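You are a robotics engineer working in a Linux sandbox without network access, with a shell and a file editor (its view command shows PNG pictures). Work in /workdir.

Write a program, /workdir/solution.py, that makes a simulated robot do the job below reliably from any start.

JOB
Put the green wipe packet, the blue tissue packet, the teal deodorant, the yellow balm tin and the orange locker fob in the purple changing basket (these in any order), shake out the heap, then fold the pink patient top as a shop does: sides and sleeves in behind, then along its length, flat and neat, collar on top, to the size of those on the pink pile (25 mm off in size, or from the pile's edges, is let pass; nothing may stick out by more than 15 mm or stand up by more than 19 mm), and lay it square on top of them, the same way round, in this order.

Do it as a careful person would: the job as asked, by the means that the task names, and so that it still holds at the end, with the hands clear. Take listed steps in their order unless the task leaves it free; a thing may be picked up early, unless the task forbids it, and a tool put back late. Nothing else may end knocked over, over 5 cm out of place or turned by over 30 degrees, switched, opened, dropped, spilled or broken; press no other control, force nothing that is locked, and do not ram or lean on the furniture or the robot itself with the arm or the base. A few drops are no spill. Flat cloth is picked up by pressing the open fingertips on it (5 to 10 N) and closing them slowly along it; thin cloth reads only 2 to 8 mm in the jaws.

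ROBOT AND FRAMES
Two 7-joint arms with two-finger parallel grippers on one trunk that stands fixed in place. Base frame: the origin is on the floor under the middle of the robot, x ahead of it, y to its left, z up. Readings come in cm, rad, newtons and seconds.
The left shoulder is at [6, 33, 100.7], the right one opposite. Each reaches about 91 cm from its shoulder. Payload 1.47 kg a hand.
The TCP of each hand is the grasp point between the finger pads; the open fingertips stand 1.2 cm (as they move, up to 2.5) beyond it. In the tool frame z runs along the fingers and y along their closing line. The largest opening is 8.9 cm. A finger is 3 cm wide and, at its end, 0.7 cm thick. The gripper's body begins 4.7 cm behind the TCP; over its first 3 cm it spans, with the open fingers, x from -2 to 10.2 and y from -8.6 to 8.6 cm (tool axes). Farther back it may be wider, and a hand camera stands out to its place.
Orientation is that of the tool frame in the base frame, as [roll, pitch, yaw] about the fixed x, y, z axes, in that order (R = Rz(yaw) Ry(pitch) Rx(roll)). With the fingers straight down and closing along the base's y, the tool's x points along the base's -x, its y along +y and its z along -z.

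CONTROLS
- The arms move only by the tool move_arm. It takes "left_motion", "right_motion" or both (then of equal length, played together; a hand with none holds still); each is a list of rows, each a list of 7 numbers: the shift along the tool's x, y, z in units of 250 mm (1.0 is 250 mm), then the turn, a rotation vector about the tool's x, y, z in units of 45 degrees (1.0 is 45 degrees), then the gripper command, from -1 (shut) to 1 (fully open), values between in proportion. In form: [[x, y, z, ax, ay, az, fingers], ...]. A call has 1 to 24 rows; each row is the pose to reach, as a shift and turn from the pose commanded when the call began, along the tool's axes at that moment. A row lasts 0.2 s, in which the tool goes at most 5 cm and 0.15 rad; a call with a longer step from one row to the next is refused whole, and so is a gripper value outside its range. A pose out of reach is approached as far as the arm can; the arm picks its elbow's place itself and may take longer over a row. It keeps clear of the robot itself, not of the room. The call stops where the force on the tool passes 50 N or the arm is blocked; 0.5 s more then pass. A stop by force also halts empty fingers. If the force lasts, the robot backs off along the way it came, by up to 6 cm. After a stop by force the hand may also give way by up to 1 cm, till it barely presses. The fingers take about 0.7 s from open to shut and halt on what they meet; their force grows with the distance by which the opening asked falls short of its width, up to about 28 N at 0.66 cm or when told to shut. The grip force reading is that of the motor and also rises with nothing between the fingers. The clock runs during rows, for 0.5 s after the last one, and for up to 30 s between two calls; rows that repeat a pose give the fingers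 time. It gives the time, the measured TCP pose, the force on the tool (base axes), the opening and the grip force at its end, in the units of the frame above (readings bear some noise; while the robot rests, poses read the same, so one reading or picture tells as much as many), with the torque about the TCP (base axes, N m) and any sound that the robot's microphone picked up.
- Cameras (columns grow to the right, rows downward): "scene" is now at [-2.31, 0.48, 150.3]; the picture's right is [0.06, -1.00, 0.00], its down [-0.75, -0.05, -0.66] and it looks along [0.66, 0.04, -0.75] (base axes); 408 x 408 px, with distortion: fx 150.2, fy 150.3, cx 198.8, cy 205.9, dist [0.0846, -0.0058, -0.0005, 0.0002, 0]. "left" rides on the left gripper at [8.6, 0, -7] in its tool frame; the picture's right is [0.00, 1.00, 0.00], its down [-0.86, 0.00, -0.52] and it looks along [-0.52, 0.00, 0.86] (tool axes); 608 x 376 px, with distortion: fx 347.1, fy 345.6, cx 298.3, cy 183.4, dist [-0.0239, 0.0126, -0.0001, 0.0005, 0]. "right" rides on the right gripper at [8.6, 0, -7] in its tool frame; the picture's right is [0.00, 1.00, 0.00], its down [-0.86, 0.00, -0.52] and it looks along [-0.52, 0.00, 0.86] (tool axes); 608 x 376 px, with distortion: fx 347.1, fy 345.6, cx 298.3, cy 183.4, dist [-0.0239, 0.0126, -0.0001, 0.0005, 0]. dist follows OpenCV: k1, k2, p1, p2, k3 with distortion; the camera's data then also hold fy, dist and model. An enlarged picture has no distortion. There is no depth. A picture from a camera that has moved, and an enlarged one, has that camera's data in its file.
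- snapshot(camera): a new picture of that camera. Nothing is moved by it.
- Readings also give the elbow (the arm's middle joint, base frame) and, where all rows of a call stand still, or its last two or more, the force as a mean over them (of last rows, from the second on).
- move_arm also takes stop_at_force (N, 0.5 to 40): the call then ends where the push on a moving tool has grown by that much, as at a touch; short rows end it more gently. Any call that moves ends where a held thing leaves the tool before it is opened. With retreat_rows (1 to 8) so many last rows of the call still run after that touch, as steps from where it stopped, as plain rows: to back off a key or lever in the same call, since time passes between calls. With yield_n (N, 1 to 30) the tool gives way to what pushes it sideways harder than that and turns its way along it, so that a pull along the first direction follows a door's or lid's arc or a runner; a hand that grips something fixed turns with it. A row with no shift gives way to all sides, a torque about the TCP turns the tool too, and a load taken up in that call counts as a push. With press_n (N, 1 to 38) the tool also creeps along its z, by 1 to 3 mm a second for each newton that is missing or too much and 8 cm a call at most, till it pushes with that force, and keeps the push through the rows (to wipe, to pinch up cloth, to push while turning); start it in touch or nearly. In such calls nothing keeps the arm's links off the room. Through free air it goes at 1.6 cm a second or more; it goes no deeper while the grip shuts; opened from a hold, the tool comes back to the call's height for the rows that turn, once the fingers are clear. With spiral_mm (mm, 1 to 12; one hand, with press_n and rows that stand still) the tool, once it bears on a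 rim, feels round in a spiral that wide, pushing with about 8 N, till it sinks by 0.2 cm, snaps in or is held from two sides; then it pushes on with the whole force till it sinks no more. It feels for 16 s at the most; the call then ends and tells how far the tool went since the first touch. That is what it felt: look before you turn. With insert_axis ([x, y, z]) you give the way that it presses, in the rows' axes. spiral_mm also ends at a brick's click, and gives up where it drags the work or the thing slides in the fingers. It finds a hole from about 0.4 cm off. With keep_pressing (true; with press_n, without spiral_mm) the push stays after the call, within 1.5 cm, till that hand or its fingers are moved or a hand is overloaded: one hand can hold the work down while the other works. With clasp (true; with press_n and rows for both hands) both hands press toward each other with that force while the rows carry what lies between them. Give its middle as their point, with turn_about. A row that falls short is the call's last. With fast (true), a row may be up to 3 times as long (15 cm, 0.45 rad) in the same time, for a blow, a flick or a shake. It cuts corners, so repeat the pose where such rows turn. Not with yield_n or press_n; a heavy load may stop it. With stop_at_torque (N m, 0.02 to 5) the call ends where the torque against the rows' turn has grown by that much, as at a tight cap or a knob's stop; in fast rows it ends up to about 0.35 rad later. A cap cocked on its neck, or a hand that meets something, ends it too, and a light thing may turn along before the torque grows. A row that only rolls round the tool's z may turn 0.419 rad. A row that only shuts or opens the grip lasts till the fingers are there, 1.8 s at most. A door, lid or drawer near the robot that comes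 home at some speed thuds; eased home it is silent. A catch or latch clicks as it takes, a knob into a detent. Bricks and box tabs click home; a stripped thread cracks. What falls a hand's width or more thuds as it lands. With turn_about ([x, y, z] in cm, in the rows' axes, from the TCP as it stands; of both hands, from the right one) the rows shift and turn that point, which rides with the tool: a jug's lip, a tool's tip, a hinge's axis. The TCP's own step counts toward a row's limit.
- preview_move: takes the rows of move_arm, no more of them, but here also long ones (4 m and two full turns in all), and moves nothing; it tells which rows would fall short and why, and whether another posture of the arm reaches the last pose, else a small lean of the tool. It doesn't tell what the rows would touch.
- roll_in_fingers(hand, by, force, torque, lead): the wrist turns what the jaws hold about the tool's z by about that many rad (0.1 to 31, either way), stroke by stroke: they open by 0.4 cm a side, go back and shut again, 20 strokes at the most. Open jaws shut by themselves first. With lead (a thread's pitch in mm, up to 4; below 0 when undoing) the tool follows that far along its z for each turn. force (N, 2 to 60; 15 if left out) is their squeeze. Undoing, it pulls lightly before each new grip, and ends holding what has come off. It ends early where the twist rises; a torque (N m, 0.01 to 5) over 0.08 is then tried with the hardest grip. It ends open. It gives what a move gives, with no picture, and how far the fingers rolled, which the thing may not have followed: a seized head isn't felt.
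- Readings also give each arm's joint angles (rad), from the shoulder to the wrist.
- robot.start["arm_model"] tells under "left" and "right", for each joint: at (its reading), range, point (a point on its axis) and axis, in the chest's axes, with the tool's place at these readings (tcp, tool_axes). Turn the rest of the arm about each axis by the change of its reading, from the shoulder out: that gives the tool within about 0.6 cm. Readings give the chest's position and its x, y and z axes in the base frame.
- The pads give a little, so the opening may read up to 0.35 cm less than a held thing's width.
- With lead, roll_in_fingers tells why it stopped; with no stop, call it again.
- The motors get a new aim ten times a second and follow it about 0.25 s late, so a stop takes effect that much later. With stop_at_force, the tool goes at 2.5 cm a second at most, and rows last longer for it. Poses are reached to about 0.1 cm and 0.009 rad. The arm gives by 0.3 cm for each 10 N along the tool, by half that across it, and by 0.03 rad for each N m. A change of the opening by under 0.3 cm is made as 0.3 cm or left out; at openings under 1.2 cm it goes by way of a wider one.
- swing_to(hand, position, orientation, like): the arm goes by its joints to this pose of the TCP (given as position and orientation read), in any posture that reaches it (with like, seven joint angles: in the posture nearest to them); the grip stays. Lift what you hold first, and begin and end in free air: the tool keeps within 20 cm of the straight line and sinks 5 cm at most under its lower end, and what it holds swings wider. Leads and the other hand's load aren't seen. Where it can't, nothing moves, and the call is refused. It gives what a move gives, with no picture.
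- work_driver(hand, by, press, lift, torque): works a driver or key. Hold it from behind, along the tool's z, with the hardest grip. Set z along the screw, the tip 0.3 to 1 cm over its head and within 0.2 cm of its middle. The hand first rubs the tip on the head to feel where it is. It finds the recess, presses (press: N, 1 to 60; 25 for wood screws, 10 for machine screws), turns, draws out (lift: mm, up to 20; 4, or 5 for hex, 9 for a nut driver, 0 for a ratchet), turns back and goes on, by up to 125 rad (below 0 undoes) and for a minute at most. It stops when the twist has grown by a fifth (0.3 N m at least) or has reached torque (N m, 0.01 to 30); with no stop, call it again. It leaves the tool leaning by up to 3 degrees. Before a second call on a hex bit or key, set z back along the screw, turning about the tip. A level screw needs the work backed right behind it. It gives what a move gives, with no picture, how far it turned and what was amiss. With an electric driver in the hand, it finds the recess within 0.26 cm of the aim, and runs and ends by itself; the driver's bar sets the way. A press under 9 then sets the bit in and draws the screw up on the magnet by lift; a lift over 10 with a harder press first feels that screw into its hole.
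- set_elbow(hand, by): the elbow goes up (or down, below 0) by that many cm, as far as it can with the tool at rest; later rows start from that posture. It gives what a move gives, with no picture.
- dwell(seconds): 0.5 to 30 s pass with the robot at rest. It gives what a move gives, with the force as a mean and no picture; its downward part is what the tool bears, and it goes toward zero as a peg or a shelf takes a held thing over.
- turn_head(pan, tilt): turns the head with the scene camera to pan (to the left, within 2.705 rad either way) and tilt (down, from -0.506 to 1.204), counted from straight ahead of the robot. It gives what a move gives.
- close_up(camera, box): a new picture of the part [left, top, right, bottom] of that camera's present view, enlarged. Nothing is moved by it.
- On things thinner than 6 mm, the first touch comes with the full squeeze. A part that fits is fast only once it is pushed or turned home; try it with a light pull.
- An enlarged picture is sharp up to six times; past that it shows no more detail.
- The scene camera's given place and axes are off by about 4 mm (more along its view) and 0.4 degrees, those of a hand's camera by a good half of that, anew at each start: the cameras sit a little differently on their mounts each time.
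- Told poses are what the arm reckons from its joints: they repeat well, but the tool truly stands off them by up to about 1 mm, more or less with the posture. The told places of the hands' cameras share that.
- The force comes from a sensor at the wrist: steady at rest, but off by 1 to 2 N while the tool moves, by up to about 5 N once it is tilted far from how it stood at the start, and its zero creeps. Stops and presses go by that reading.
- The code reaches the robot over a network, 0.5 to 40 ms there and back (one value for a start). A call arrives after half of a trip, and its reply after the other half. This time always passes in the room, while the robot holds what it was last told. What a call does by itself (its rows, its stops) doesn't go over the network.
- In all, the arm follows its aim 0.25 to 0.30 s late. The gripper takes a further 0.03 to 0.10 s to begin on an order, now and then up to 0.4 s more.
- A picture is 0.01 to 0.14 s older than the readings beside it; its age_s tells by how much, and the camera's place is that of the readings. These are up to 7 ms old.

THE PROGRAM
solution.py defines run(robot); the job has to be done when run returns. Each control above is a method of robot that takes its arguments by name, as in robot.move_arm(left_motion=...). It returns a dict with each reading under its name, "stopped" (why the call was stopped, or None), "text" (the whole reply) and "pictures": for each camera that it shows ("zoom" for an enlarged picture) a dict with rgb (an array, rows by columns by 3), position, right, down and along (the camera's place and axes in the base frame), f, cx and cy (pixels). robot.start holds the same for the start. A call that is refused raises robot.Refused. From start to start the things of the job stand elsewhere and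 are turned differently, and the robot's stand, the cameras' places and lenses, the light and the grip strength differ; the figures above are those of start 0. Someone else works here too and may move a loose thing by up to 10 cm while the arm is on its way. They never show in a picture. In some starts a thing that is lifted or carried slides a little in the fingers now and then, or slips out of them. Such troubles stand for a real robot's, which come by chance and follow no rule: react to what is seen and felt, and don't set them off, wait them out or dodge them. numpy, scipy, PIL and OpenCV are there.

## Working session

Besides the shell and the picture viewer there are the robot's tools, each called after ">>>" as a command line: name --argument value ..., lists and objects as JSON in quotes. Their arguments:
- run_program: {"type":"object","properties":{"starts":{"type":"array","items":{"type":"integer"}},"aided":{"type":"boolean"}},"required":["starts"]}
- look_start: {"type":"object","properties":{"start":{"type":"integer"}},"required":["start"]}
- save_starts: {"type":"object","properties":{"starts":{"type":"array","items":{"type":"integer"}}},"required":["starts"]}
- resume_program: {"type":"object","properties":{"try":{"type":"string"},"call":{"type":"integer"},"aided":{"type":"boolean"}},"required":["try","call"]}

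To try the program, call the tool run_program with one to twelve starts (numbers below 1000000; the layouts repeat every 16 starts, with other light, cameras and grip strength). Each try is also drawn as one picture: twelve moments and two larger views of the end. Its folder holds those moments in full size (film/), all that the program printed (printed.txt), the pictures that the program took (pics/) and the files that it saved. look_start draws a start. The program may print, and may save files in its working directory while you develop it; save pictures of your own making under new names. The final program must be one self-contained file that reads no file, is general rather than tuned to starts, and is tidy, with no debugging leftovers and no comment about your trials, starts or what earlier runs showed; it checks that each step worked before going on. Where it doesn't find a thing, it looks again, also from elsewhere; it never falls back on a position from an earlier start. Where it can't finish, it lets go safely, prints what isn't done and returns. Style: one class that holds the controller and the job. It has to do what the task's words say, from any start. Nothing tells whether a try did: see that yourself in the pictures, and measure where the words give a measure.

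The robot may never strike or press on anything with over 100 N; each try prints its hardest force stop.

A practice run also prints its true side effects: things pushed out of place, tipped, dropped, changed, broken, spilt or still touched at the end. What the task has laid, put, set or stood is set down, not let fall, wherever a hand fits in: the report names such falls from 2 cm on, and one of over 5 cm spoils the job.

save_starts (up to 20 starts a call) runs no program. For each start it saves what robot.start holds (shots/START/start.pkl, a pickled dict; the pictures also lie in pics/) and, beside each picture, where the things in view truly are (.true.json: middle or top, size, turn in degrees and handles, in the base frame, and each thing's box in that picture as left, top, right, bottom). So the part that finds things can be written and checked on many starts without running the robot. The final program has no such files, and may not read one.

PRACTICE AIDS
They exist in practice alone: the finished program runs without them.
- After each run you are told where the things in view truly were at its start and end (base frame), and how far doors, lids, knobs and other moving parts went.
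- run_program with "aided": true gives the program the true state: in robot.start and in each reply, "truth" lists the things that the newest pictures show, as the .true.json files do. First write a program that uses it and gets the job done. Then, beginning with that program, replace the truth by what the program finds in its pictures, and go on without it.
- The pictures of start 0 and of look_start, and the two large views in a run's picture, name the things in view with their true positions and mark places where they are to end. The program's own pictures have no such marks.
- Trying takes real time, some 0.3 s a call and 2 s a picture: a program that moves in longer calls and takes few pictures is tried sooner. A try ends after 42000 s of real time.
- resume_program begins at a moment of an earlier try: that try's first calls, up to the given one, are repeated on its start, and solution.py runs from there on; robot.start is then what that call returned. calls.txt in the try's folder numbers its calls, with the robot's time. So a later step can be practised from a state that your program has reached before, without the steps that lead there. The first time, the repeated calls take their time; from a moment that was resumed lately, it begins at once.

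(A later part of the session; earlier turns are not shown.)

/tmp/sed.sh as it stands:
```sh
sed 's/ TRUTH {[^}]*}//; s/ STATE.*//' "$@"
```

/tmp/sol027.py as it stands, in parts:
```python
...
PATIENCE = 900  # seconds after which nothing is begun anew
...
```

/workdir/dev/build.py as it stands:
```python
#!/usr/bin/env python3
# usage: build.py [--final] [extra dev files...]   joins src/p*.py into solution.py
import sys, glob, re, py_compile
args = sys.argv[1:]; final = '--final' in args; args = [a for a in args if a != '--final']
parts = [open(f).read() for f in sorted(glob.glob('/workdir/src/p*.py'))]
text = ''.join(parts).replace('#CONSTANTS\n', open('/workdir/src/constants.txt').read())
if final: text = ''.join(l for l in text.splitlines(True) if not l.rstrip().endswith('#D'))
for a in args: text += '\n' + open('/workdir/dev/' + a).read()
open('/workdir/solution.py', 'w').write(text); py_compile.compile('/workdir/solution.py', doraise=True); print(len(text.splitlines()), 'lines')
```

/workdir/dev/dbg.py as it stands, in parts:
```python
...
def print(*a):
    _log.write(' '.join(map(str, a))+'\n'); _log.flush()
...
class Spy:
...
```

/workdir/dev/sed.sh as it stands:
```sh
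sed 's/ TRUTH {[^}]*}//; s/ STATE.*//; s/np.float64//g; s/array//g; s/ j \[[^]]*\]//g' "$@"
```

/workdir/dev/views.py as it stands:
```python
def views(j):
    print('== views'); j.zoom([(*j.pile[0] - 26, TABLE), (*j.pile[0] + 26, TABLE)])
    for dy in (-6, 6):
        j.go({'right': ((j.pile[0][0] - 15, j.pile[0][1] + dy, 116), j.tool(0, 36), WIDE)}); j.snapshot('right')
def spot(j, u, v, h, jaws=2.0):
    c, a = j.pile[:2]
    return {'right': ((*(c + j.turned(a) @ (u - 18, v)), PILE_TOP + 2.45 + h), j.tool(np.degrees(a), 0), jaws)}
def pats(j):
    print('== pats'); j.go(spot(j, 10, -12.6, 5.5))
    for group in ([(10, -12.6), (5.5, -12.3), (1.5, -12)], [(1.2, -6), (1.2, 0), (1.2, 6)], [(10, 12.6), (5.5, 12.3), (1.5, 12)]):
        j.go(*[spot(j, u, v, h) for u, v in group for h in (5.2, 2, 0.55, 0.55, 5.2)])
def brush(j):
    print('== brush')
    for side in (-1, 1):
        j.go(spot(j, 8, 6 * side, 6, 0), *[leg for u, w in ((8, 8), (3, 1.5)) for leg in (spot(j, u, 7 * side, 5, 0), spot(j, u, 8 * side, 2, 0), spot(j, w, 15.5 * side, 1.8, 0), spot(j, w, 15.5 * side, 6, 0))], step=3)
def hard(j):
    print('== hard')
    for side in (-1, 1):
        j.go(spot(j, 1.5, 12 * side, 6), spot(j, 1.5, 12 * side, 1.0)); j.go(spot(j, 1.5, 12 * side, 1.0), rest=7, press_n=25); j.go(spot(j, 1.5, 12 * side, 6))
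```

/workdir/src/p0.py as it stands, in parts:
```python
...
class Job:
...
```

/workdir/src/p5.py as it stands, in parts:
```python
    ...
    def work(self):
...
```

```bash
cd /workdir; cat > dev/x4.py <<'E'
def run(robot):
    global PATIENCE
    aided = 'truth' in robot.start
    if aided: PATIENCE = 760
    robot = Spy(robot); j = Job(robot); forced = []
    for name in ('take_heap', 'take_from_pile', 'hang', 'hand_over', 'hold_up', 'take_sleeve', 'flip', 'lay_out', 'take_side', 'turn_side', 'turn_over', 'fold_sides', 'find_crease', 'take_crease', 'lay_on_pile', 'pat', 'lies_square'):
        def wrap(f, name=name):
            def g(*a):
                print('==', name, 'after call', robot.n, 't', robot.t, 'STATE', repr(dict(pile=(j.pile[0].tolist(), float(j.pile[1])), basket=(j.basket[0].tolist(), float(j.basket[1])), jaws=j.jaws, fold={h: float(v) for h, v in j.fold.items()}, slant={h: float(v) for h, v in j.slant.items()}, head=Rotation.from_matrix(j.head_error).as_rotvec().tolist())))
                if aided and robot.t > 780 and name in ('take_heap', 'hang', 'hand_over', 'hold_up', 'take_sleeve', 'flip', 'lay_out'): raise LookupError('practice cut')
                r = f(*a)
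                if name == 'lies_square':
                    views(j); print('== verdict', r)
                    if r and aided and not forced and robot.t < 560:
                        forced.append(1); print('== FORCED RESTART'); return False
                return r
            return g
        setattr(j, name, wrap(getattr(j, name)))
    j.work()
E
python3 dev/build.py dbg.py views.py x4.py; cd dev; timeout 550 python3 fake.py 1 4 2>&1 | tail -20; rm -rf src032; cp -r ../src src032; cat top2.py; cat stereo.py
```

```text
1147 lines
1 (72.3, -19, 9) False
fast ['lay_out', 'lay_out'] 13
  short ['pinch', 'pinch_folds'] right 0.4 [71.5  -3.29 88.5 ] [ 0.42  1.2   0.04  0.4  -0.03  1.53 -1.14]
fast ['lay_on_pile', 'fold_top'] 7
fast ['lay_on_pile', 'fold_top'] 7
fast ['lay_on_pile', 'fold_top'] 7
time 328
4 (72.2, -25.5, 6) True
fast ['lay_out', 'lay_out'] 13
fast ['lay_on_pile', 'fold_top'] 7
fast ['lay_on_pile', 'fold_top'] 7
fast ['lay_on_pile', 'fold_top'] 7
time 245
# usage: top2.py RUN... : first right-hand picture of each view pair, rectified in the pile's frame
import sys; ARGS=sys.argv[1:]; __name__='x'
exec(open('/workdir/dev/necks.py').read())
ims=[]
for a in ARGS:
  for RUN in sorted(glob.glob(f'/workdir/runs/{a}*')):
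    idx=index(RUN); S=state(idx); j=job(); j.table_tint={'right':0,'left':0,'scene':0}
    if not S: continue
    c,ang=np.array(S['pile'][0]),S['pile'][1]
    for i,v in list(enumerate(e for e in range(len(idx)) if idx[e]['line'].startswith('== views')))[:2]:
            d=[e for e in idx[v:] if 'file' in e and '_right' in e['file']][0]
            p=pic(j,d['file']); g=j.level_grid((-25,25),(-21,21),79.2,0.1); g=np.dstack([g[...,:2]@j.turned(ang).T+c,g[...,2]])
            im=np.ascontiguousarray(cv2.remap(cv2.imread(d['file']),j.project(p,g).astype(np.float32),None,cv2.INTER_LINEAR)[::-1,::-1])
            px=lambda q:(int((21-q[1])*10),int((25-q[0])*10))
            for m,col in((0,(0,255,0)),(2.5,(0,255,255))): cv2.rectangle(im,px((18.6+m,14.3+m)),px((-18.6-m,-14.3-m)),col,1)
            T=d.get('truth'); loc=lambda q:(np.array(q[:2])-c)@j.turned(ang)
            if T:
              for q in T['own_corners'][:2]: cv2.circle(im,px(loc(q)),3,(255,0,0),-1)
              for q in T['own_corners'][2:]: cv2.circle(im,px(loc(q)),3,(255,255,0),-1)
              for q in T['corners']: cv2.circle(im,px(loc(q)),3,(0,0,255),-1)
              cv2.putText(im,f"{os.path.basename(RUN)} #{d['n']} top {T['top_z']}",(3,13),0,0.5,(0,0,0),1)
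              print(os.path.basename(RUN),d['n'],'top',T['top_z'],'corners',[loc(q).round(1).tolist()+[q[2]] for q in T['corners']],'neck',loc(T['neck']))
            ims.append(im)
n=min(4,len(ims))
while len(ims)%n: ims.append(ims[0]*0)
cv2.imwrite('/tmp/t.png',np.vstack([np.hstack(ims[i:i+n]) for i in range(0,len(ims),n)]))
# usage: stereo.py RUN... : height maps from the last pairs of right-hand pictures
import sys; ARGS=sys.argv[1:]; __name__='x'
exec(open('/workdir/dev/necks.py').read())
def heights(j,files,c,ang,pitch=0.15):
    g0=j.level_grid((-24,24),(-20,20),0,pitch); xy=g0[...,:2]@j.turned(ang).T+c; P=[pic(j,f) for f in files]
    L=[np.log(cv2.GaussianBlur(cv2.imread(f).astype(np.float32).mean(2),(0,0),0.7)+4) for f in files]; L=[np.clip(l-cv2.GaussianBlur(l,(0,0),4),-.08,.08) for l in L]
    zs=np.arange(74,85,0.15); sc=[]
    for z in zs:
        g=np.dstack([xy,np.full(xy.shape[:2],z)]); a,b=[cv2.remap(l,j.project(p,g).astype(np.float32),None,cv2.INTER_LINEAR) for l,p in zip(L,P)]
        B=lambda v:cv2.GaussianBlur(v,(0,0),4.5); sc.append(B(a*b)/np.sqrt(B(a*a)*B(b*b)+1e-12))
    sc=np.array(sc); H=zs[sc.argmax(0)]; g=np.dstack([xy,H])
    ims=[cv2.remap(cv2.imread(f),j.project(p,g).astype(np.float32),None,cv2.INTER_LINEAR) for f,p in zip(files,P)]
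    pink=np.all([im[...,2].astype(int)>im[...,1].astype(int)+25 for im in ims],0)&(sc.max(0)>0.45)
    return g0,H,pink,ims[0]
if True:
  out=[]
  for a in ARGS:
   for RUN in sorted(glob.glob(f'/workdir/runs/{a}*')):
    idx=index(RUN); S=state(idx); j=job(); j.table_tint={'right':0,'left':0,'scene':0}
    for i,d in enumerate(idx):
        if d['line'].startswith('== views'):
            ds=[e for e in idx[i:] if 'file' in e and '_right' in e['file']][:2]
            g0,H,pink,im=heights(j,[e['file'] for e in ds],np.array(S['pile'][0]),S['pile'][1])
            v=cv2.applyColorMap(np.clip((H-78.3)/4.5*255,0,255).astype(np.uint8),cv2.COLORMAP_JET); v[~pink]=im[~pink]//2
            v=cv2.resize(np.ascontiguousarray(v[::-1,::-1]),None,fx=1.5,fy=1.5); px=lambda q:(int((20-q[1])*10),int((24-q[0])*10))
            cv2.rectangle(v,px((18.6,14.3)),px((-18.6,-14.3)),(255,255,255),1)
            h=H[pink]-78.3; msg=f"{os.path.basename(RUN)} med {np.median(h):.1f} p90 {np.percentile(h,90):.1f} p99 {np.percentile(h,99):.1f} top {ds[0].get('truth',{}).get('top_z',0)-78.3:.1f}"
            cv2.putText(v,msg,(3,13),0,0.42,(255,255,255),1); print(msg); out.append(v)
  n=min(4,len(out))
  while len(out)%n: out.append(out[0]*0)
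  cv2.imwrite('/tmp/t.png',np.vstack([np.hstack(out[i:i+n]) for i in range(0,len(out),n)]))
```

>>> run_program --starts '[705,706,708,709,710,711,713,715,716,717,718,719]' --aided true

```text
start 705: the program ran to its end; ended at 799 s after 385 calls; force stops 0; side effects: none; picture: runs/032_start705/film.png
truly, at the start (base frame, cm): green wipe packet middle [55.1, 42.6, 75.4], turned 0.0 degrees; cubicle basket top [64.2, 63.2, 74.4], turned -84.0 degrees; blue tissue packet middle [55.1, 35.1, 75.5], turned 0.0 degrees; teal deodorant middle [55.0, 28.1, 77.5], turned -90.0 degrees; yellow balm tin middle [55.0, 21.7, 75.5], turned -90.0 degrees; orange locker fob middle [54.9, 15.3, 75.2], turned -90.0 degrees; pink patient top middle [81.8, 19.8, 78.4], its own corners (two of the hem, then the upper outer ends) [[91.2, 20.6, 74.4], [80.8, 17.9, 74.2], [89.9, 32.3, 75.2], [88.7, 13.8, 74.1]], the middle of its top edge [70.9, 22.9, 74.5], 12% lying open; toiletries tray middle [55.0, 29.1, 74.4], turned -90.0 degrees; folded pink top middle [72.1, -18.6, 77.3], turned -81.0 degrees; folded pink top middle [72.8, -19.0, 75.4], turned -84.0 degrees; purple changing basket middle [64.2, 63.2, 76.5], turned -84.0 degrees
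truly, at the end (base frame, cm): green wipe packet middle [67.5, 59.1, 75.4], turned 7.0 degrees; cubicle basket top [64.2, 63.2, 74.4], turned -84.0 degrees; blue tissue packet middle [66.6, 67.8, 75.5], turned 6.0 degrees; teal deodorant middle [59.2, 68.5, 77.5], turned -85.0 degrees; yellow balm tin middle [60.6, 57.3, 75.5], turned -84.0 degrees; orange locker fob middle [60.2, 62.4, 75.2], turned -83.0 degrees; pink patient top middle [71.8, -18.9, 79.5], its own corners (two of the hem, then the upper outer ends) [[86.3, -13.3, 80.0], [88.3, -23.0, 79.4], [79.3, -18.2, 80.9], [83.7, -18.7, 79.7]], the middle of its top edge [88.7, -17.8, 78.5], 29% lying open; purple changing basket middle [64.2, 63.2, 76.5], turned -84.0 degrees
truly, parts that move: disinfectant spray trigger turns from 0 (shut) to 22 (open) degrees: -0 at the start, -0 to -0 on the way, -0 at the end

start 706: the program ran to its end; ended at 792 s after 404 calls; force stops 0; side effects: none; picture: runs/032_start706/film.png
truly, at the start (base frame, cm): green wipe packet middle [55.7, 38.7, 75.4], turned 2.0 degrees; cubicle basket top [62.0, 57.6, 74.4], turned -96.0 degrees; blue tissue packet middle [56.0, 31.2, 75.5], turned 2.0 degrees; teal deodorant middle [56.3, 24.2, 77.5], turned -88.0 degrees; yellow balm tin middle [56.6, 17.8, 75.5], turned -88.0 degrees; orange locker fob middle [56.8, 11.4, 75.2], turned -88.0 degrees; pink patient top middle [80.2, 19.3, 78.4], its own corners (two of the hem, then the upper outer ends) [[70.8, 18.4, 74.4], [81.2, 21.1, 74.2], [72.1, 6.7, 75.2], [73.3, 25.2, 74.1]], the middle of its top edge [91.1, 16.1, 74.5], 12% lying open; purple changing basket middle [62.0, 57.6, 76.5], turned -96.0 degrees; toiletries tray middle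 [56.3, 25.2, 74.4], turned -88.0 degrees
truly, at the end (base frame, cm): green wipe packet middle [64.4, 52.7, 75.4], turned -6.0 degrees; cubicle basket top [62.0, 57.6, 74.4], turned -96.0 degrees; blue tissue packet middle [65.5, 61.4, 75.5], turned -6.0 degrees; teal deodorant middle [58.2, 63.7, 77.5], turned -89.0 degrees; yellow balm tin middle [57.4, 52.5, 75.5], turned -88.0 degrees; orange locker fob middle [58.2, 57.6, 75.2], turned -96.0 degrees; pink patient top middle [72.2, 15.2, 76.5], its own corners (two of the hem, then the upper outer ends) [[73.8, 40.2, 77.6], [73.6, 40.1, 74.4], [76.3, 10.6, 78.8], [65.7, 23.5, 76.8]], the middle of its top edge [71.7, -8.1, 78.7], 20% lying open; purple changing basket middle [62.0, 57.6, 76.5], turned -96.0 degrees
truly, parts that move: disinfectant spray trigger turns from 0 (shut) to 22 (open) degrees: -0 at the start, -0 to -0 on the way, -0 at the end

start 708: the program ran to its end; ended at 793 s after 388 calls; force stops 0; side effects: none; picture: runs/032_start708/film.png
truly, at the start (base frame, cm): green wipe packet middle [60.1, 36.7, 75.4], turned -9.0 degrees; cubicle basket top [66.9, 54.1, 74.4], turned -93.0 degrees; blue tissue packet middle [58.9, 29.3, 75.5], turned -9.0 degrees; teal deodorant middle [57.8, 22.4, 77.5], turned -99.0 degrees; yellow balm tin middle [56.8, 16.1, 75.5], turned -99.0 degrees; orange locker fob middle [55.9, 9.8, 75.2], turned -99.0 degrees; pink patient top middle [81.8, 14.8, 78.4], its own corners (two of the hem, then the upper outer ends) [[91.2, 15.6, 74.4], [80.8, 12.9, 74.2], [89.9, 27.3, 75.2], [88.7, 8.8, 74.1]], the middle of its top edge [70.9, 17.9, 74.5], 12% lying open; toiletries tray middle [58.0, 23.4, 74.4], turned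 -99.0 degrees
truly, at the end (base frame, cm): green wipe packet middle [69.5, 49.9, 75.4], turned -3.0 degrees; cubicle basket top [66.9, 54.1, 74.4], turned -93.0 degrees; blue tissue packet middle [69.9, 58.7, 75.5], turned -3.0 degrees; teal deodorant middle [62.6, 60.3, 77.5], turned -103.0 degrees; yellow balm tin middle [62.7, 49.2, 75.5], turned -104.0 degrees; orange locker fob middle [63.1, 54.4, 75.2], turned -93.0 degrees; pink patient top middle [71.8, 15.8, 76.4], its own corners (two of the hem, then the upper outer ends) [[70.4, -0.2, 79.2], [63.6, 5.3, 74.5], [70.4, 26.4, 79.9], [68.8, 7.1, 74.2]], the middle of its top edge [70.0, 37.1, 74.3], 20% lying open; purple changing basket middle [66.9, 54.1, 76.5], turned -93.0 degrees

start 709: the program ran to its end; ended at 796 s after 400 calls; force stops 0; side effects: none; picture: runs/032_start709/film.png
truly, at the start (base frame, cm): green wipe packet middle [55.2, 32.8, 75.4], turned 1.0 degrees; cubicle basket top [69.9, 50.6, 74.4], turned -100.0 degrees; blue tissue packet middle [55.3, 25.3, 75.5], turned 1.0 degrees; teal deodorant middle [55.5, 18.3, 77.5], turned -89.0 degrees; yellow balm tin middle [55.6, 11.9, 75.5], turned -89.0 degrees; orange locker fob middle [55.7, 5.5, 75.2], turned -89.0 degrees; pink patient top middle [80.2, 14.3, 78.4], its own corners (two of the hem, then the upper outer ends) [[70.8, 13.4, 74.4], [81.2, 16.1, 74.2], [72.1, 1.7, 75.2], [73.3, 20.2, 74.1]], the middle of its top edge [91.1, 11.1, 74.5], 12% lying open; toiletries tray middle [55.4, 19.3, 74.4], turned -89.0 degrees
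truly, at the end (base frame, cm): green wipe packet middle [72.0, 46.0, 75.4], turned -9.0 degrees; cubicle basket top [69.9, 50.6, 74.4], turned -100.0 degrees; blue tissue packet middle [73.3, 54.6, 75.5], turned -9.0 degrees; teal deodorant middle [66.4, 56.9, 77.5], turned -98.0 degrees; yellow balm tin middle [65.0, 45.8, 75.5], turned -98.0 degrees; orange locker fob middle [66.1, 51.1, 75.2], turned -100.0 degrees; pink patient top middle [71.6, 8.7, 76.3], its own corners (two of the hem, then the upper outer ends) [[70.9, 39.6, 74.8], [75.9, 33.2, 77.6], [69.4, -9.9, 76.9], [70.0, -7.4, 74.1]], the middle of its top edge [72.0, -8.7, 79.6], 24% lying open; purple changing basket middle [69.9, 50.6, 76.5], turned -100.0 degrees
truly, parts that move: disinfectant spray trigger turns from 0 (shut) to 22 (open) degrees: -0 at the start, -0 to -0 on the way, -0 at the end

start 710: the program ran to its end; ended at 799 s after 405 calls; force stops 0; side effects: none; picture: runs/032_start710/film.png
truly, at the start (base frame, cm): green wipe packet middle [59.4, 33.0, 75.4], turned -9.0 degrees; cubicle basket top [60.1, 53.4, 74.4], turned -90.0 degrees; blue tissue packet middle [58.3, 25.6, 75.5], turned -9.0 degrees; teal deodorant middle [57.2, 18.7, 77.5], turned -99.0 degrees; yellow balm tin middle [56.2, 12.4, 75.5], turned -99.0 degrees; orange locker fob middle [55.2, 6.0, 75.2], turned -99.0 degrees; pink patient top middle [80.2, 14.3, 78.4], its own corners (two of the hem, then the upper outer ends) [[70.8, 13.4, 74.4], [81.2, 16.1, 74.2], [72.1, 1.7, 75.2], [73.3, 20.2, 74.1]], the middle of its top edge [91.1, 11.1, 74.5], 12% lying open; toiletries tray middle [57.3, 19.7, 74.4], turned -99.0 degrees
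truly, at the end (base frame, cm): green wipe packet middle [63.1, 49.2, 75.4], turned 0.0 degrees; cubicle basket top [60.1, 53.4, 74.4], turned -90.0 degrees; blue tissue packet middle [62.9, 57.9, 75.5], turned 1.0 degrees; teal deodorant middle [55.5, 59.2, 77.5], turned -99.0 degrees; yellow balm tin middle [56.1, 48.0, 75.5], turned -100.0 degrees; orange locker fob middle [56.2, 53.2, 75.2], turned -89.0 degrees; pink patient top middle [73.7, 9.2, 76.9], its own corners (two of the hem, then the upper outer ends) [[69.0, 20.5, 74.2], [71.9, 26.3, 76.0], [73.9, 13.5, 74.1], [75.7, -4.4, 78.2]], the middle of its top edge [78.5, -4.2, 74.1], 19% lying open; purple changing basket middle [60.1, 53.4, 76.5], turned -90.0 degrees
truly, parts that move: disinfectant spray trigger turns from 0 (shut) to 22 (open) degrees: -0 at the start, -0 to -0 on the way, -0 at the end

start 711: the program ran to its end; ended at 582 s after 301 calls; force stops 0; side effects: none; picture: runs/032_start711/film.png
truly, at the start (base frame, cm): green wipe packet middle [59.3, 32.5, 75.4], turned -7.0 degrees; cubicle basket top [67.9, 52.1, 74.4], turned -94.0 degrees; blue tissue packet middle [58.4, 25.0, 75.5], turned -7.0 degrees; teal deodorant middle [57.5, 18.1, 77.5], turned -97.0 degrees; yellow balm tin middle [56.7, 11.8, 75.5], turned -97.0 degrees; orange locker fob middle [55.9, 5.4, 75.2], turned -97.0 degrees; pink patient top middle [81.8, 9.8, 78.4], its own corners (two of the hem, then the upper outer ends) [[91.2, 10.6, 74.4], [80.8, 7.9, 74.2], [89.9, 22.3, 75.2], [88.7, 3.8, 74.1]], the middle of its top edge [70.9, 12.9, 74.5], 12% lying open; toiletries tray middle [57.6, 19.1, 74.4], turned -97.0 degrees; folded pink top middle [74.4, -29.7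, 77.3], turned -92.0 degrees; purple changing basket middle [67.9, 52.1, 76.5], turned -94.0 degrees; folded pink top middle [75.0, -30.3, 75.4], turned -95.0 degrees
truly, at the end (base frame, cm): green wipe packet middle [70.4, 47.4, 75.4], turned -4.0 degrees; cubicle basket top [67.9, 52.1, 74.4], turned -94.0 degrees; blue tissue packet middle [70.8, 56.3, 75.5], turned -4.0 degrees; teal deodorant middle [63.7, 58.1, 77.5], turned -102.0 degrees; yellow balm tin middle [63.5, 46.9, 75.5], turned -101.0 degrees; orange locker fob middle [63.7, 52.1, 75.2], turned -94.0 degrees; pink patient top middle [74.1, -30.5, 79.4], its own corners (two of the hem, then the upper outer ends) [[88.4, -28.6, 78.9], [88.9, -44.7, 78.3], [79.0, -29.7, 80.2], [84.5, -33.6, 79.8]], the middle of its top edge [92.2, -33.2, 78.5], 30% lying open; purple changing basket middle [67.9, 52.1, 76.5], turned -94.0 degrees

start 713: the program ran to its end; ended at 808 s after 398 calls; force stops 0; side effects: none; picture: runs/032_start713/film.png
truly, at the start (base frame, cm): green wipe packet middle [56.3, 33.7, 75.4], turned -4.0 degrees; cubicle basket top [64.9, 53.2, 74.4], turned -61.0 degrees; blue tissue packet middle [55.9, 26.2, 75.5], turned -4.0 degrees; teal deodorant middle [55.4, 19.2, 77.5], turned -94.0 degrees; yellow balm tin middle [55.0, 12.8, 75.5], turned -94.0 degrees; orange locker fob middle [54.6, 6.4, 75.2], turned -94.0 degrees; pink patient top middle [80.2, 14.3, 78.4], its own corners (two of the hem, then the upper outer ends) [[70.8, 13.4, 74.4], [81.2, 16.1, 74.2], [72.1, 1.7, 75.2], [73.3, 20.2, 74.1]], the middle of its top edge [91.1, 11.1, 74.5], 12% lying open; toiletries tray middle [55.5, 20.2, 74.4], turned -94.0 degrees
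truly, at the end (base frame, cm): green wipe packet middle [69.7, 50.9, 75.4], turned 29.0 degrees; cubicle basket top [64.9, 53.2, 74.4], turned -61.0 degrees; blue tissue packet middle [65.3, 58.4, 75.5], turned 30.0 degrees; teal deodorant middle [58.3, 56.1, 77.5], turned -65.0 degrees; yellow balm tin middle [64.2, 46.6, 75.5], turned -64.0 degrees; orange locker fob middle [61.6, 51.1, 75.2], turned -60.0 degrees; pink patient top middle [83.9, 12.9, 75.6], its own corners (two of the hem, then the upper outer ends) [[78.7, 2.9, 75.0], [90.1, -7.9, 75.7], [71.8, -6.0, 75.6], [71.7, 26.4, 76.2]], the middle of its top edge [71.7, 30.5, 74.2], 34% lying open; purple changing basket middle [64.9, 53.2, 76.5], turned -61.0 degrees

start 715: the program ran to its end; ended at 663 s after 343 calls; force stops 0; side effects: none; picture: runs/032_start715/film.png
truly, at the start (base frame, cm): green wipe packet middle [54.7, 37.1, 75.4], turned 0.0 degrees; cubicle basket top [60.2, 58.8, 74.4], turned -96.0 degrees; blue tissue packet middle [54.7, 29.6, 75.5], turned 0.0 degrees; teal deodorant middle [54.8, 22.6, 77.5], turned -90.0 degrees; yellow balm tin middle [54.8, 16.2, 75.5], turned -90.0 degrees; orange locker fob middle [54.8, 9.8, 75.2], turned -90.0 degrees; pink patient top middle [80.2, 19.3, 78.4], its own corners (two of the hem, then the upper outer ends) [[70.8, 18.4, 74.4], [81.2, 21.1, 74.2], [72.1, 6.7, 75.2], [73.3, 25.2, 74.1]], the middle of its top edge [91.1, 16.1, 74.5], 12% lying open; toiletries tray middle [54.8, 23.6, 74.4], turned -90.0 degrees; purple changing basket middle [60.2, 58.8, 76.5], turned -96.0 degrees; folded pink top middle [74.9, -23.5, 77.3], turned -78.0 degrees
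truly, at the end (base frame, cm): green wipe packet middle [62.8, 54.2, 75.4], turned -6.0 degrees; cubicle basket top [60.2, 58.8, 74.4], turned -96.0 degrees; blue tissue packet middle [63.5, 62.9, 75.5], turned -6.0 degrees; teal deodorant middle [56.4, 65.3, 77.5], turned -92.0 degrees; yellow balm tin middle [55.7, 53.8, 75.5], turned -95.0 degrees; orange locker fob middle [56.4, 59.2, 75.2], turned -96.0 degrees; pink patient top middle [74.2, -24.6, 79.5], its own corners (two of the hem, then the upper outer ends) [[89.1, -15.6, 78.8], [90.6, -26.6, 79.0], [78.7, -20.4, 80.3], [81.9, -18.6, 79.3]], the middle of its top edge [91.4, -22.7, 78.5], 27% lying open; purple changing basket middle [60.2, 58.8, 76.5], turned -96.0 degrees

start 716: the program ran to its end; ended at 806 s after 399 calls; force stops 0; side effects: none; picture: runs/032_start716/film.png
truly, at the start (base frame, cm): green wipe packet middle [57.3, 32.1, 75.4], turned 0.0 degrees; cubicle basket top [65.9, 52.0, 74.4], turned -114.0 degrees; blue tissue packet middle [57.3, 24.6, 75.5], turned 0.0 degrees; teal deodorant middle [57.2, 17.6, 77.5], turned -90.0 degrees; yellow balm tin middle [57.2, 11.2, 75.5], turned -90.0 degrees; orange locker fob middle [57.2, 4.8, 75.2], turned -90.0 degrees; pink patient top middle [80.2, 14.3, 78.4], its own corners (two of the hem, then the upper outer ends) [[70.8, 13.4, 74.4], [81.2, 16.1, 74.2], [72.1, 1.7, 75.2], [73.3, 20.2, 74.1]], the middle of its top edge [91.1, 11.1, 74.5], 12% lying open; toiletries tray middle [57.2, 18.6, 74.4], turned -90.0 degrees
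truly, at the end (base frame, cm): green wipe packet middle [66.9, 46.5, 75.4], turned -24.0 degrees; cubicle basket top [65.9, 52.0, 74.4], turned -114.0 degrees; blue tissue packet middle [70.2, 54.6, 75.5], turned -24.0 degrees; teal deodorant middle [64.4, 58.8, 77.5], turned -114.0 degrees; yellow balm tin middle [60.1, 48.4, 75.5], turned -114.0 degrees; orange locker fob middle [62.3, 53.2, 75.2], turned -114.0 degrees; pink patient top middle [81.2, 9.8, 75.5], its own corners (two of the hem, then the upper outer ends) [[89.6, 28.9, 76.4], [72.9, 21.4, 76.4], [68.5, -0.7, 76.5], [71.8, 30.2, 74.5]], the middle of its top edge [63.1, -3.4, 74.2], 36% lying open; purple changing basket middle [65.9, 52.0, 76.5], turned -114.0 degrees
truly, parts that move: disinfectant spray trigger turns from 0 (shut) to 22 (open) degrees: -0 at the start, -0 to -0 on the way, -0 at the end

start 717: the program ran to its end; ended at 818 s after 406 calls; force stops 0; side effects: none; picture: runs/032_start717/film.png
truly, at the start (base frame, cm): green wipe packet middle [58.2, 31.4, 75.4], turned -6.0 degrees; cubicle basket top [62.3, 52.8, 74.4], turned -101.0 degrees; blue tissue packet middle [57.4, 24.0, 75.5], turned -6.0 degrees; teal deodorant middle [56.6, 17.0, 77.5], turned -96.0 degrees; yellow balm tin middle [55.9, 10.6, 75.5], turned -96.0 degrees; orange locker fob middle [55.3, 4.3, 75.2], turned -96.0 degrees; pink patient top middle [80.2, 14.3, 78.4], its own corners (two of the hem, then the upper outer ends) [[70.8, 13.4, 74.4], [81.2, 16.1, 74.2], [72.1, 1.7, 75.2], [73.3, 20.2, 74.1]], the middle of its top edge [91.1, 11.1, 74.5], 12% lying open; toiletries tray middle [56.7, 18.0, 74.4], turned -96.0 degrees
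truly, at the end (base frame, cm): green wipe packet middle [64.4, 48.1, 75.4], turned -11.0 degrees; cubicle basket top [62.3, 52.8, 74.4], turned -101.0 degrees; blue tissue packet middle [65.8, 56.7, 75.5], turned -10.0 degrees; teal deodorant middle [59.0, 59.5, 77.5], turned -108.0 degrees; yellow balm tin middle [57.6, 48.3, 75.5], turned -109.0 degrees; orange locker fob middle [58.4, 53.5, 75.2], turned -101.0 degrees; pink patient top middle [73.6, -29.3, 79.5], its own corners (two of the hem, then the upper outer ends) [[87.4, -15.9, 78.8], [89.5, -38.2, 79.3], [80.8, -27.5, 79.9], [80.5, -27.8, 78.8]], the middle of its top edge [91.9, -29.0, 78.5], 30% lying open; purple changing basket middle [62.3, 52.8, 76.5], turned -101.0 degrees

start 718: the program ran to its end; ended at 838 s after 422 calls; force stops 0; side effects: none; picture: runs/032_start718/film.png
truly, at the start (base frame, cm): green wipe packet middle [57.9, 41.5, 75.4], turned -3.0 degrees; cubicle basket top [63.6, 62.0, 74.4], turned -95.0 degrees; blue tissue packet middle [57.5, 34.1, 75.5], turned -3.0 degrees; teal deodorant middle [57.1, 27.1, 77.5], turned -93.0 degrees; yellow balm tin middle [56.8, 20.7, 75.5], turned -93.0 degrees; orange locker fob middle [56.4, 14.3, 75.2], turned -93.0 degrees; pink patient top middle [81.8, 19.8, 78.4], its own corners (two of the hem, then the upper outer ends) [[91.2, 20.6, 74.4], [80.8, 17.9, 74.2], [89.9, 32.3, 75.2], [88.7, 13.8, 74.1]], the middle of its top edge [70.9, 22.9, 74.5], 12% lying open; toiletries tray middle [57.2, 28.1, 74.4], turned -93.0 degrees
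truly, at the end (base frame, cm): green wipe packet middle [66.2, 57.2, 75.4], turned -5.0 degrees; cubicle basket top [63.6, 62.0, 74.4], turned -95.0 degrees; blue tissue packet middle [66.8, 66.0, 75.5], turned -5.0 degrees; teal deodorant middle [59.6, 68.0, 77.5], turned -98.0 degrees; yellow balm tin middle [59.2, 56.8, 75.5], turned -87.0 degrees; orange locker fob middle [59.8, 61.9, 75.2], turned -95.0 degrees; pink patient top middle [63.8, 11.4, 75.9], its own corners (two of the hem, then the upper outer ends) [[66.6, -18.8, 78.5], [69.8, -21.8, 78.5], [56.6, 25.6, 74.9], [66.9, 24.5, 74.1]], the middle of its top edge [63.3, 39.6, 74.5], 44% lying open; purple changing basket middle [63.6, 62.0, 76.5], turned -95.0 degrees
truly, parts that move: disinfectant spray trigger turns from 0 (shut) to 22 (open) degrees: -0 at the start, -0 to -0 on the way, -0 at the end

start 719: the program ran to its end; ended at 566 s after 291 calls; force stops 0; side effects: none; picture: runs/032_start719/film.png
truly, at the start (base frame, cm): green wipe packet middle [56.2, 37.9, 75.4], turned -1.0 degrees; cubicle basket top [64.9, 58.5, 74.4], turned -81.0 degrees; blue tissue packet middle [56.1, 30.4, 75.5], turned -1.0 degrees; teal deodorant middle [56.0, 23.4, 77.5], turned -91.0 degrees; yellow balm tin middle [55.9, 17.0, 75.5], turned -91.0 degrees; orange locker fob middle [55.8, 10.6, 75.2], turned -91.0 degrees; pink patient top middle [81.8, 14.8, 78.4], its own corners (two of the hem, then the upper outer ends) [[91.2, 15.6, 74.4], [80.8, 12.9, 74.2], [89.9, 27.3, 75.2], [88.7, 8.8, 74.1]], the middle of its top edge [70.9, 17.9, 74.5], 12% lying open; toiletries tray middle [56.0, 24.4, 74.4], turned -91.0 degrees; purple changing basket middle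 [64.9, 58.5, 76.5], turned -81.0 degrees
truly, at the end (base frame, cm): green wipe packet middle [68.6, 54.6, 75.4], turned 9.0 degrees; cubicle basket top [64.9, 58.5, 74.4], turned -81.0 degrees; blue tissue packet middle [67.1, 63.2, 75.5], turned 10.0 degrees; teal deodorant middle [59.6, 63.5, 77.5], turned -82.0 degrees; yellow balm tin middle [62.1, 52.5, 75.5], turned -82.0 degrees; orange locker fob middle [61.1, 57.7, 75.2], turned -81.0 degrees; pink patient top middle [72.4, -23.3, 79.4], its own corners (two of the hem, then the upper outer ends) [[86.4, -8.2, 79.7], [87.4, -26.4, 79.6], [82.0, -22.7, 78.9], [79.8, -17.9, 78.8]], the middle of its top edge [90.2, -25.0, 78.5], 30% lying open; purple changing basket middle [64.9, 58.5, 76.5], turned -81.0 degrees
```

```bash
cd /workdir; for d in runs/032_*; do echo "$d: "; sh dev/sed.sh $d/log.txt | grep -E "^(== (take_heap|take_from_pile|lay_out|turn_over|lies_square|verdict|FORCED)|lacks|strip|landed|stack|flat|bare|Mishap|Stopped|Not done)" | sed 's/after call//' | cut -c1-230; echo; done
```

```text
runs/032_start705: 
== take_heap  90 t 118.8
Mishap: the top is not in the fingers.
== take_heap  241 t 466.3
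== lay_out  301 t 609.5
bare 0.0
== turn_over  322 t 662.2
lacks [(1.5859319309360842), (1.4522204361365425)]
strip 6.978432638132071 [50.  50.  50.  50.  49.8 49.6 49.6 49.8] [75.8 75.8 75.6 75.6 75.6 75.6 75.2 74.6] [25.8 25.8 25.6 25.6 25.8 26.  25.6 24.8] -0.024107142857142768 True
landed 17.09
== lies_square  375 t 789.6
flat 0.060813583 0.0 [1.9 2.9 2.9]
stack [-17.8 -15.2] [18.6 14.8] 0.8878289
== verdict True

runs/032_start706: 
== take_heap  94 t 121.5
== lay_out  159 t 269.7
bare 0.5974576271186441
lacks [(1.5871491445405184), (0.9601999475433587)]
strip -2.049902784081239 [50.  49.8 49.8 49.4 49.4 49.4 49.4 49.6] [75.  74.8 75.  75.  75.  75.  74.8 74.6] [25.  25.  25.2 25.6 25.6 25.6 25.4 25. ] -0.013095238095237945 True
landed 17.615000000000002
== lies_square  218 t 396.7
flat 0.06264493 0.0 [2.1 3.1 3.3]
stack [-19.2 -15.4] [17.6 13.6] 0.85505724
== verdict True
== FORCED RESTART
Mishap: the top does not lie square on the pile.
== take_heap  227 t 402.7
== take_from_pile  229 t 405.9
Mishap: the hem's corners were not found.
Not done: the top is not folded on the pile.

runs/032_start708: 
== take_heap  90 t 118.5
Stopped: practice cut.
Not done: the top is not folded on the pile.

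runs/032_start709: 
== take_heap  88 t 117.9
== lay_out  154 t 263.3
bare 1.453813559322034
lacks [(0.5861198117960669), (-0.0465479004480045)]
strip -4.296893877215853 [48.8 48.6 48.4 48.4 48.4 48.6 48.2 48.2] [75.6 75.4 75.2 75.4 75.4 75.6 75.6 75. ] [26.8 26.8 26.8 27.  27.  27.  27.4 26.8] -0.010961309523808428 True
landed 17.72
== lies_square  217 t 407.9
flat 0.058735117 0.0 [1.8 2.4 2.5]
stack [-17.8 -16. ] [18.4 14. ] 0.8601647
== verdict True
== FORCED RESTART
Mishap: the top does not lie square on the pile.
== take_heap  226 t 415.6
== take_from_pile  229 t 420.9
Stopped: practice cut.
Not done: the top is not folded on the pile.

runs/032_start710: 
== take_heap  99 t 128.3
Mishap: the top is not in the fingers.
== take_heap  191 t 344.6
Mishap: the top is not in the fingers.
== take_heap  371 t 717.7
== take_from_pile  373 t 721.4
Stopped: practice cut.
Not done: the top is not folded on the pile.

runs/032_start711: 
== take_heap  92 t 123.7
Mishap: the top is not in the fingers.
== take_heap  112 t 174.0
== lay_out  212 t 394.4
bare 0.0
== turn_over  234 t 448.2
lacks [(0.8364670125067022), (1.705728193099489)]
lacks [(1.1811050051149152), (1.4372439224199667)]
strip -4.944915331013005 [51.2 50.8 50.6 50.4 50.2 50.2 50.2 50.4] [76.6 76.2 76.  76.  75.8 75.8 75.8 75.6] [25.4 25.4 25.4 25.6 25.6 25.6 25.6 25.2] -0.029464285714285436 True
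landed 18.741666666666667
== lies_square  291 t 570.9
flat 0.06215126 0.0 [1.8 2.5 5.8]
stack [-17.6 -16. ] [19.4 14.4] 0.6875636
== verdict True

runs/032_start713: 
== take_heap  92 t 112.4
== lay_out  156 t 259.4
bare 0.9957627118644068
lacks [(1.335235054446116), (1.4476520235912318)]
strip -7.505004631776748 [50.2 50.  50.  49.8 49.6 49.4 49.4 49.6] [76.4 76.  75.8 75.8 76.  76.  75.8 75. ] [26.2 26.  25.8 26.  26.4 26.6 26.4 25.4] -0.02857142857142845 True
landed 19.213333333333335
== lies_square  215 t 387.6
flat 0.059702713 0.0 [2.5 3.3 3.4]
stack [-18.6 -15.6] [19.2 14. ] 0.69122285
== verdict True
== FORCED RESTART
Mishap: the top does not lie square on the pile.
== take_heap  224 t 394.9
== take_from_pile  226 t 399.2
Mishap: the top is not in the fingers.
== take_heap  233 t 420.1
== lay_out  312 t 598.3
bare 0.0
lacks [(0.8396075476076419), (0.9763161454278304)]
Mishap: the collar is not where it should be.
== take_heap  342 t 662.2
Stopped: practice cut.
Not done: the top is not folded on the pile.

runs/032_start715: 
== take_heap  88 t 118.2
== lay_out  273 t 516.7
bare 0.3983050847457627
lacks [(1.339624362754364), (0.9764263780563454)]
strip -0.5587095567444095 [50.6 49.8 49.8 49.8 49.8 49.8 49.8 50. ] [75.  75.2 75.2 75.6 75.6 75.8 75.5 75.1] [24.4 25.4 25.4 25.8 25.8 26.  25.7 25.1] 8.630952381065173e-05 True
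landed 17.548333333333332
== lies_square  333 t 653.7
flat 0.059039723 0.0 [1.6 2.5 2.9]
stack [-17.4 -14.8] [18.2 13.8] 0.8602748
== verdict True

runs/032_start716: 
== take_heap  88 t 116.5
== lay_out  153 t 267.4
bare 0.0
lacks [(0.8384394069195338), (0.21865833425027859)]
strip -3.066741131258786 [49.8 49.2 49.2 49.2 49.2 49.2 49.4 49.4] [75.6 75.6 75.8 76.  76.  75.8 75.4 74.6] [25.8 26.4 26.6 26.8 26.9 26.6 26.  25.2] -0.01458333333333392 True
landed 19.023333333333333
== lies_square  212 t 407.5
flat 0.06375474 0.0 [1.6 2.7 2.9]
stack [-17.6 -15.6] [19.  16.4] 0.64798373
== verdict False
Mishap: the top does not lie square on the pile.
== take_heap  221 t 413.2
== take_from_pile  224 t 418.3
Stopped: practice cut.
Not done: the top is not folded on the pile.

runs/032_start717: 
== take_heap  88 t 116.2
== lay_out  152 t 260.7
bare 0.0
lacks [(0.5908003560061132), (0.7341356671512074)]
strip -5.566669930952701 [49.6 49.4 49.4 49.4 49.2 49.6 49.8 50. ] [75.6 75.4 75.4 75.4 75.4 75.2 74.9 74.4] [26.  26.  26.  26.  26.2 25.6 25.1 24.4] -0.008864583333332055 True
landed 17.835
== lies_square  211 t 396.1
flat 0.065726556 0.0 [2.5 3.4 3.4]
stack [-17.6 -14.8] [18.6 13.8] 0.9027046
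== verdict True
== FORCED RESTART
Mishap: the top does not lie square on the pile.
== take_heap  220 t 404.3
== take_from_pile  223 t 409.5
== lay_out  336 t 680.0
bare 0.0
lacks [(1.590893251355098), (0.23474464777231674)]
strip -6.766669930952704 [49.2 49.  49.  49.  49.  49.2 49.6 50. ] [76.  76.  76.  76.  76.  76.  75.8 75.6] [26.8 27.  27.  27.  27.  26.8 26.2 25.6] 0.008504464285714731 True
landed 17.891666666666666
== lies_square  396 t 809.2
flat 0.059353244 0.0 [1.8 2.7 2.9]
stack [-18.  -15.2] [18.8 15.2] 0.8599715
== verdict True

runs/032_start718: 
== take_heap  102 t 129.6
== lay_out  362 t 709.1
bare 0.13940677966101694
== turn_over  388 t 766.7
lacks [(1.0831091507428567), (1.1837155437587512)]
strip 7.400535564498194 [50.2 50.  50.  50.  49.8 49.8 50.  50.2] [76.  76.  75.8 75.8 75.8 75.8 75.4 75.2] [25.8 26.  25.8 25.8 26.  26.  25.4 25. ] -0.013988095238094552 True
Mishap: the top could not be pinched.
Not done: the top is not folded on the pile.

runs/032_start719: 
== take_heap  90 t 117.3
== lay_out  213 t 404.2
bare 0.0
lacks [(0.8395962246681137), (0.7262419172687373)]
strip -2.388962734225983 [51.4 49.2 49.  49.  49.  49.  49.  49.2] [76.2 76.  76.  76.  75.8 75.6 75.6 75.4] [24.8 26.8 27.  27.  26.8 26.6 26.6 26.2] -0.0377976190476189 True
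landed 14.745000000000001
landed 17.796666666666667
== lies_square  281 t 557.8
flat 0.06252149 0.0 [0.8 1.6 1.6]
stack [-17.6 -15.8] [18.4 15.6] 0.81050074
== verdict True
```

```bash
cd /workdir/dev; python3 top2.py 032
```

```text
032_start705 382 top 81.6 corners [[16.1, 14.4, 79.7], [-16.2, 12.9, 79.7], [-17.2, -12.7, 80.0], [13.5, -14.8, 77.6]] neck [16.36 -1.65]
032_start706 225 top 82.2 corners [[14.3, 11.6, 79.4], [-16.8, 12.1, 80.1], [-18.2, -13.5, 79.1], [14.8, -13.8, 79.1]] neck [16.19 -2.72]
032_start709 224 top 81.8 corners [[-15.8, 13.4, 79.4], [-17.3, -13.9, 79.8], [14.8, -15.7, 79.5], [15.5, 13.0, 79.6]] neck [17.02 -2.28]
032_start711 298 top 81.5 corners [[-15.7, 12.6, 79.1], [-17.4, -13.1, 79.0], [13.7, -15.9, 77.4], [16.6, 14.6, 79.1]] neck [17.75 -2.25]
032_start713 222 top 82.0 corners [[-16.3, 13.6, 79.6], [-18.1, -12.3, 79.1], [15.2, -15.4, 77.4], [17.8, 12.3, 79.3]] neck [18.32 -2.24]
032_start715 340 top 81.8 corners [[15.4, 12.7, 81.0], [-16.4, 12.4, 80.6], [-16.4, -12.7, 80.4], [15.4, -13.4, 79.9]] neck [16.29 -1.74]
032_start716 219 top 81.9 corners [[-15.3, 13.5, 78.9], [-16.7, -14.3, 79.4], [14.1, -16.4, 78.2], [14.8, 16.4, 78.0]] neck [17.4  -4.13]
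032_start717 218 top 81.8 corners [[14.7, 13.2, 79.4], [-16.1, 13.2, 79.4], [-16.0, -13.7, 79.0], [16.3, -13.3, 79.8]] neck [17.44 -0.36]
032_start717 403 top 81.6 corners [[13.1, 15.3, 79.4], [-17.2, 13.6, 80.0], [-16.3, -14.3, 79.7], [14.8, -15.6, 77.9]] neck [17.35 -1.46]
032_start719 288 top 81.6 corners [[13.7, 16.4, 78.5], [-15.5, 15.0, 80.0], [-17.1, -12.9, 78.6], [15.7, -15.6, 79.1]] neck [17.08 -2.75]
```

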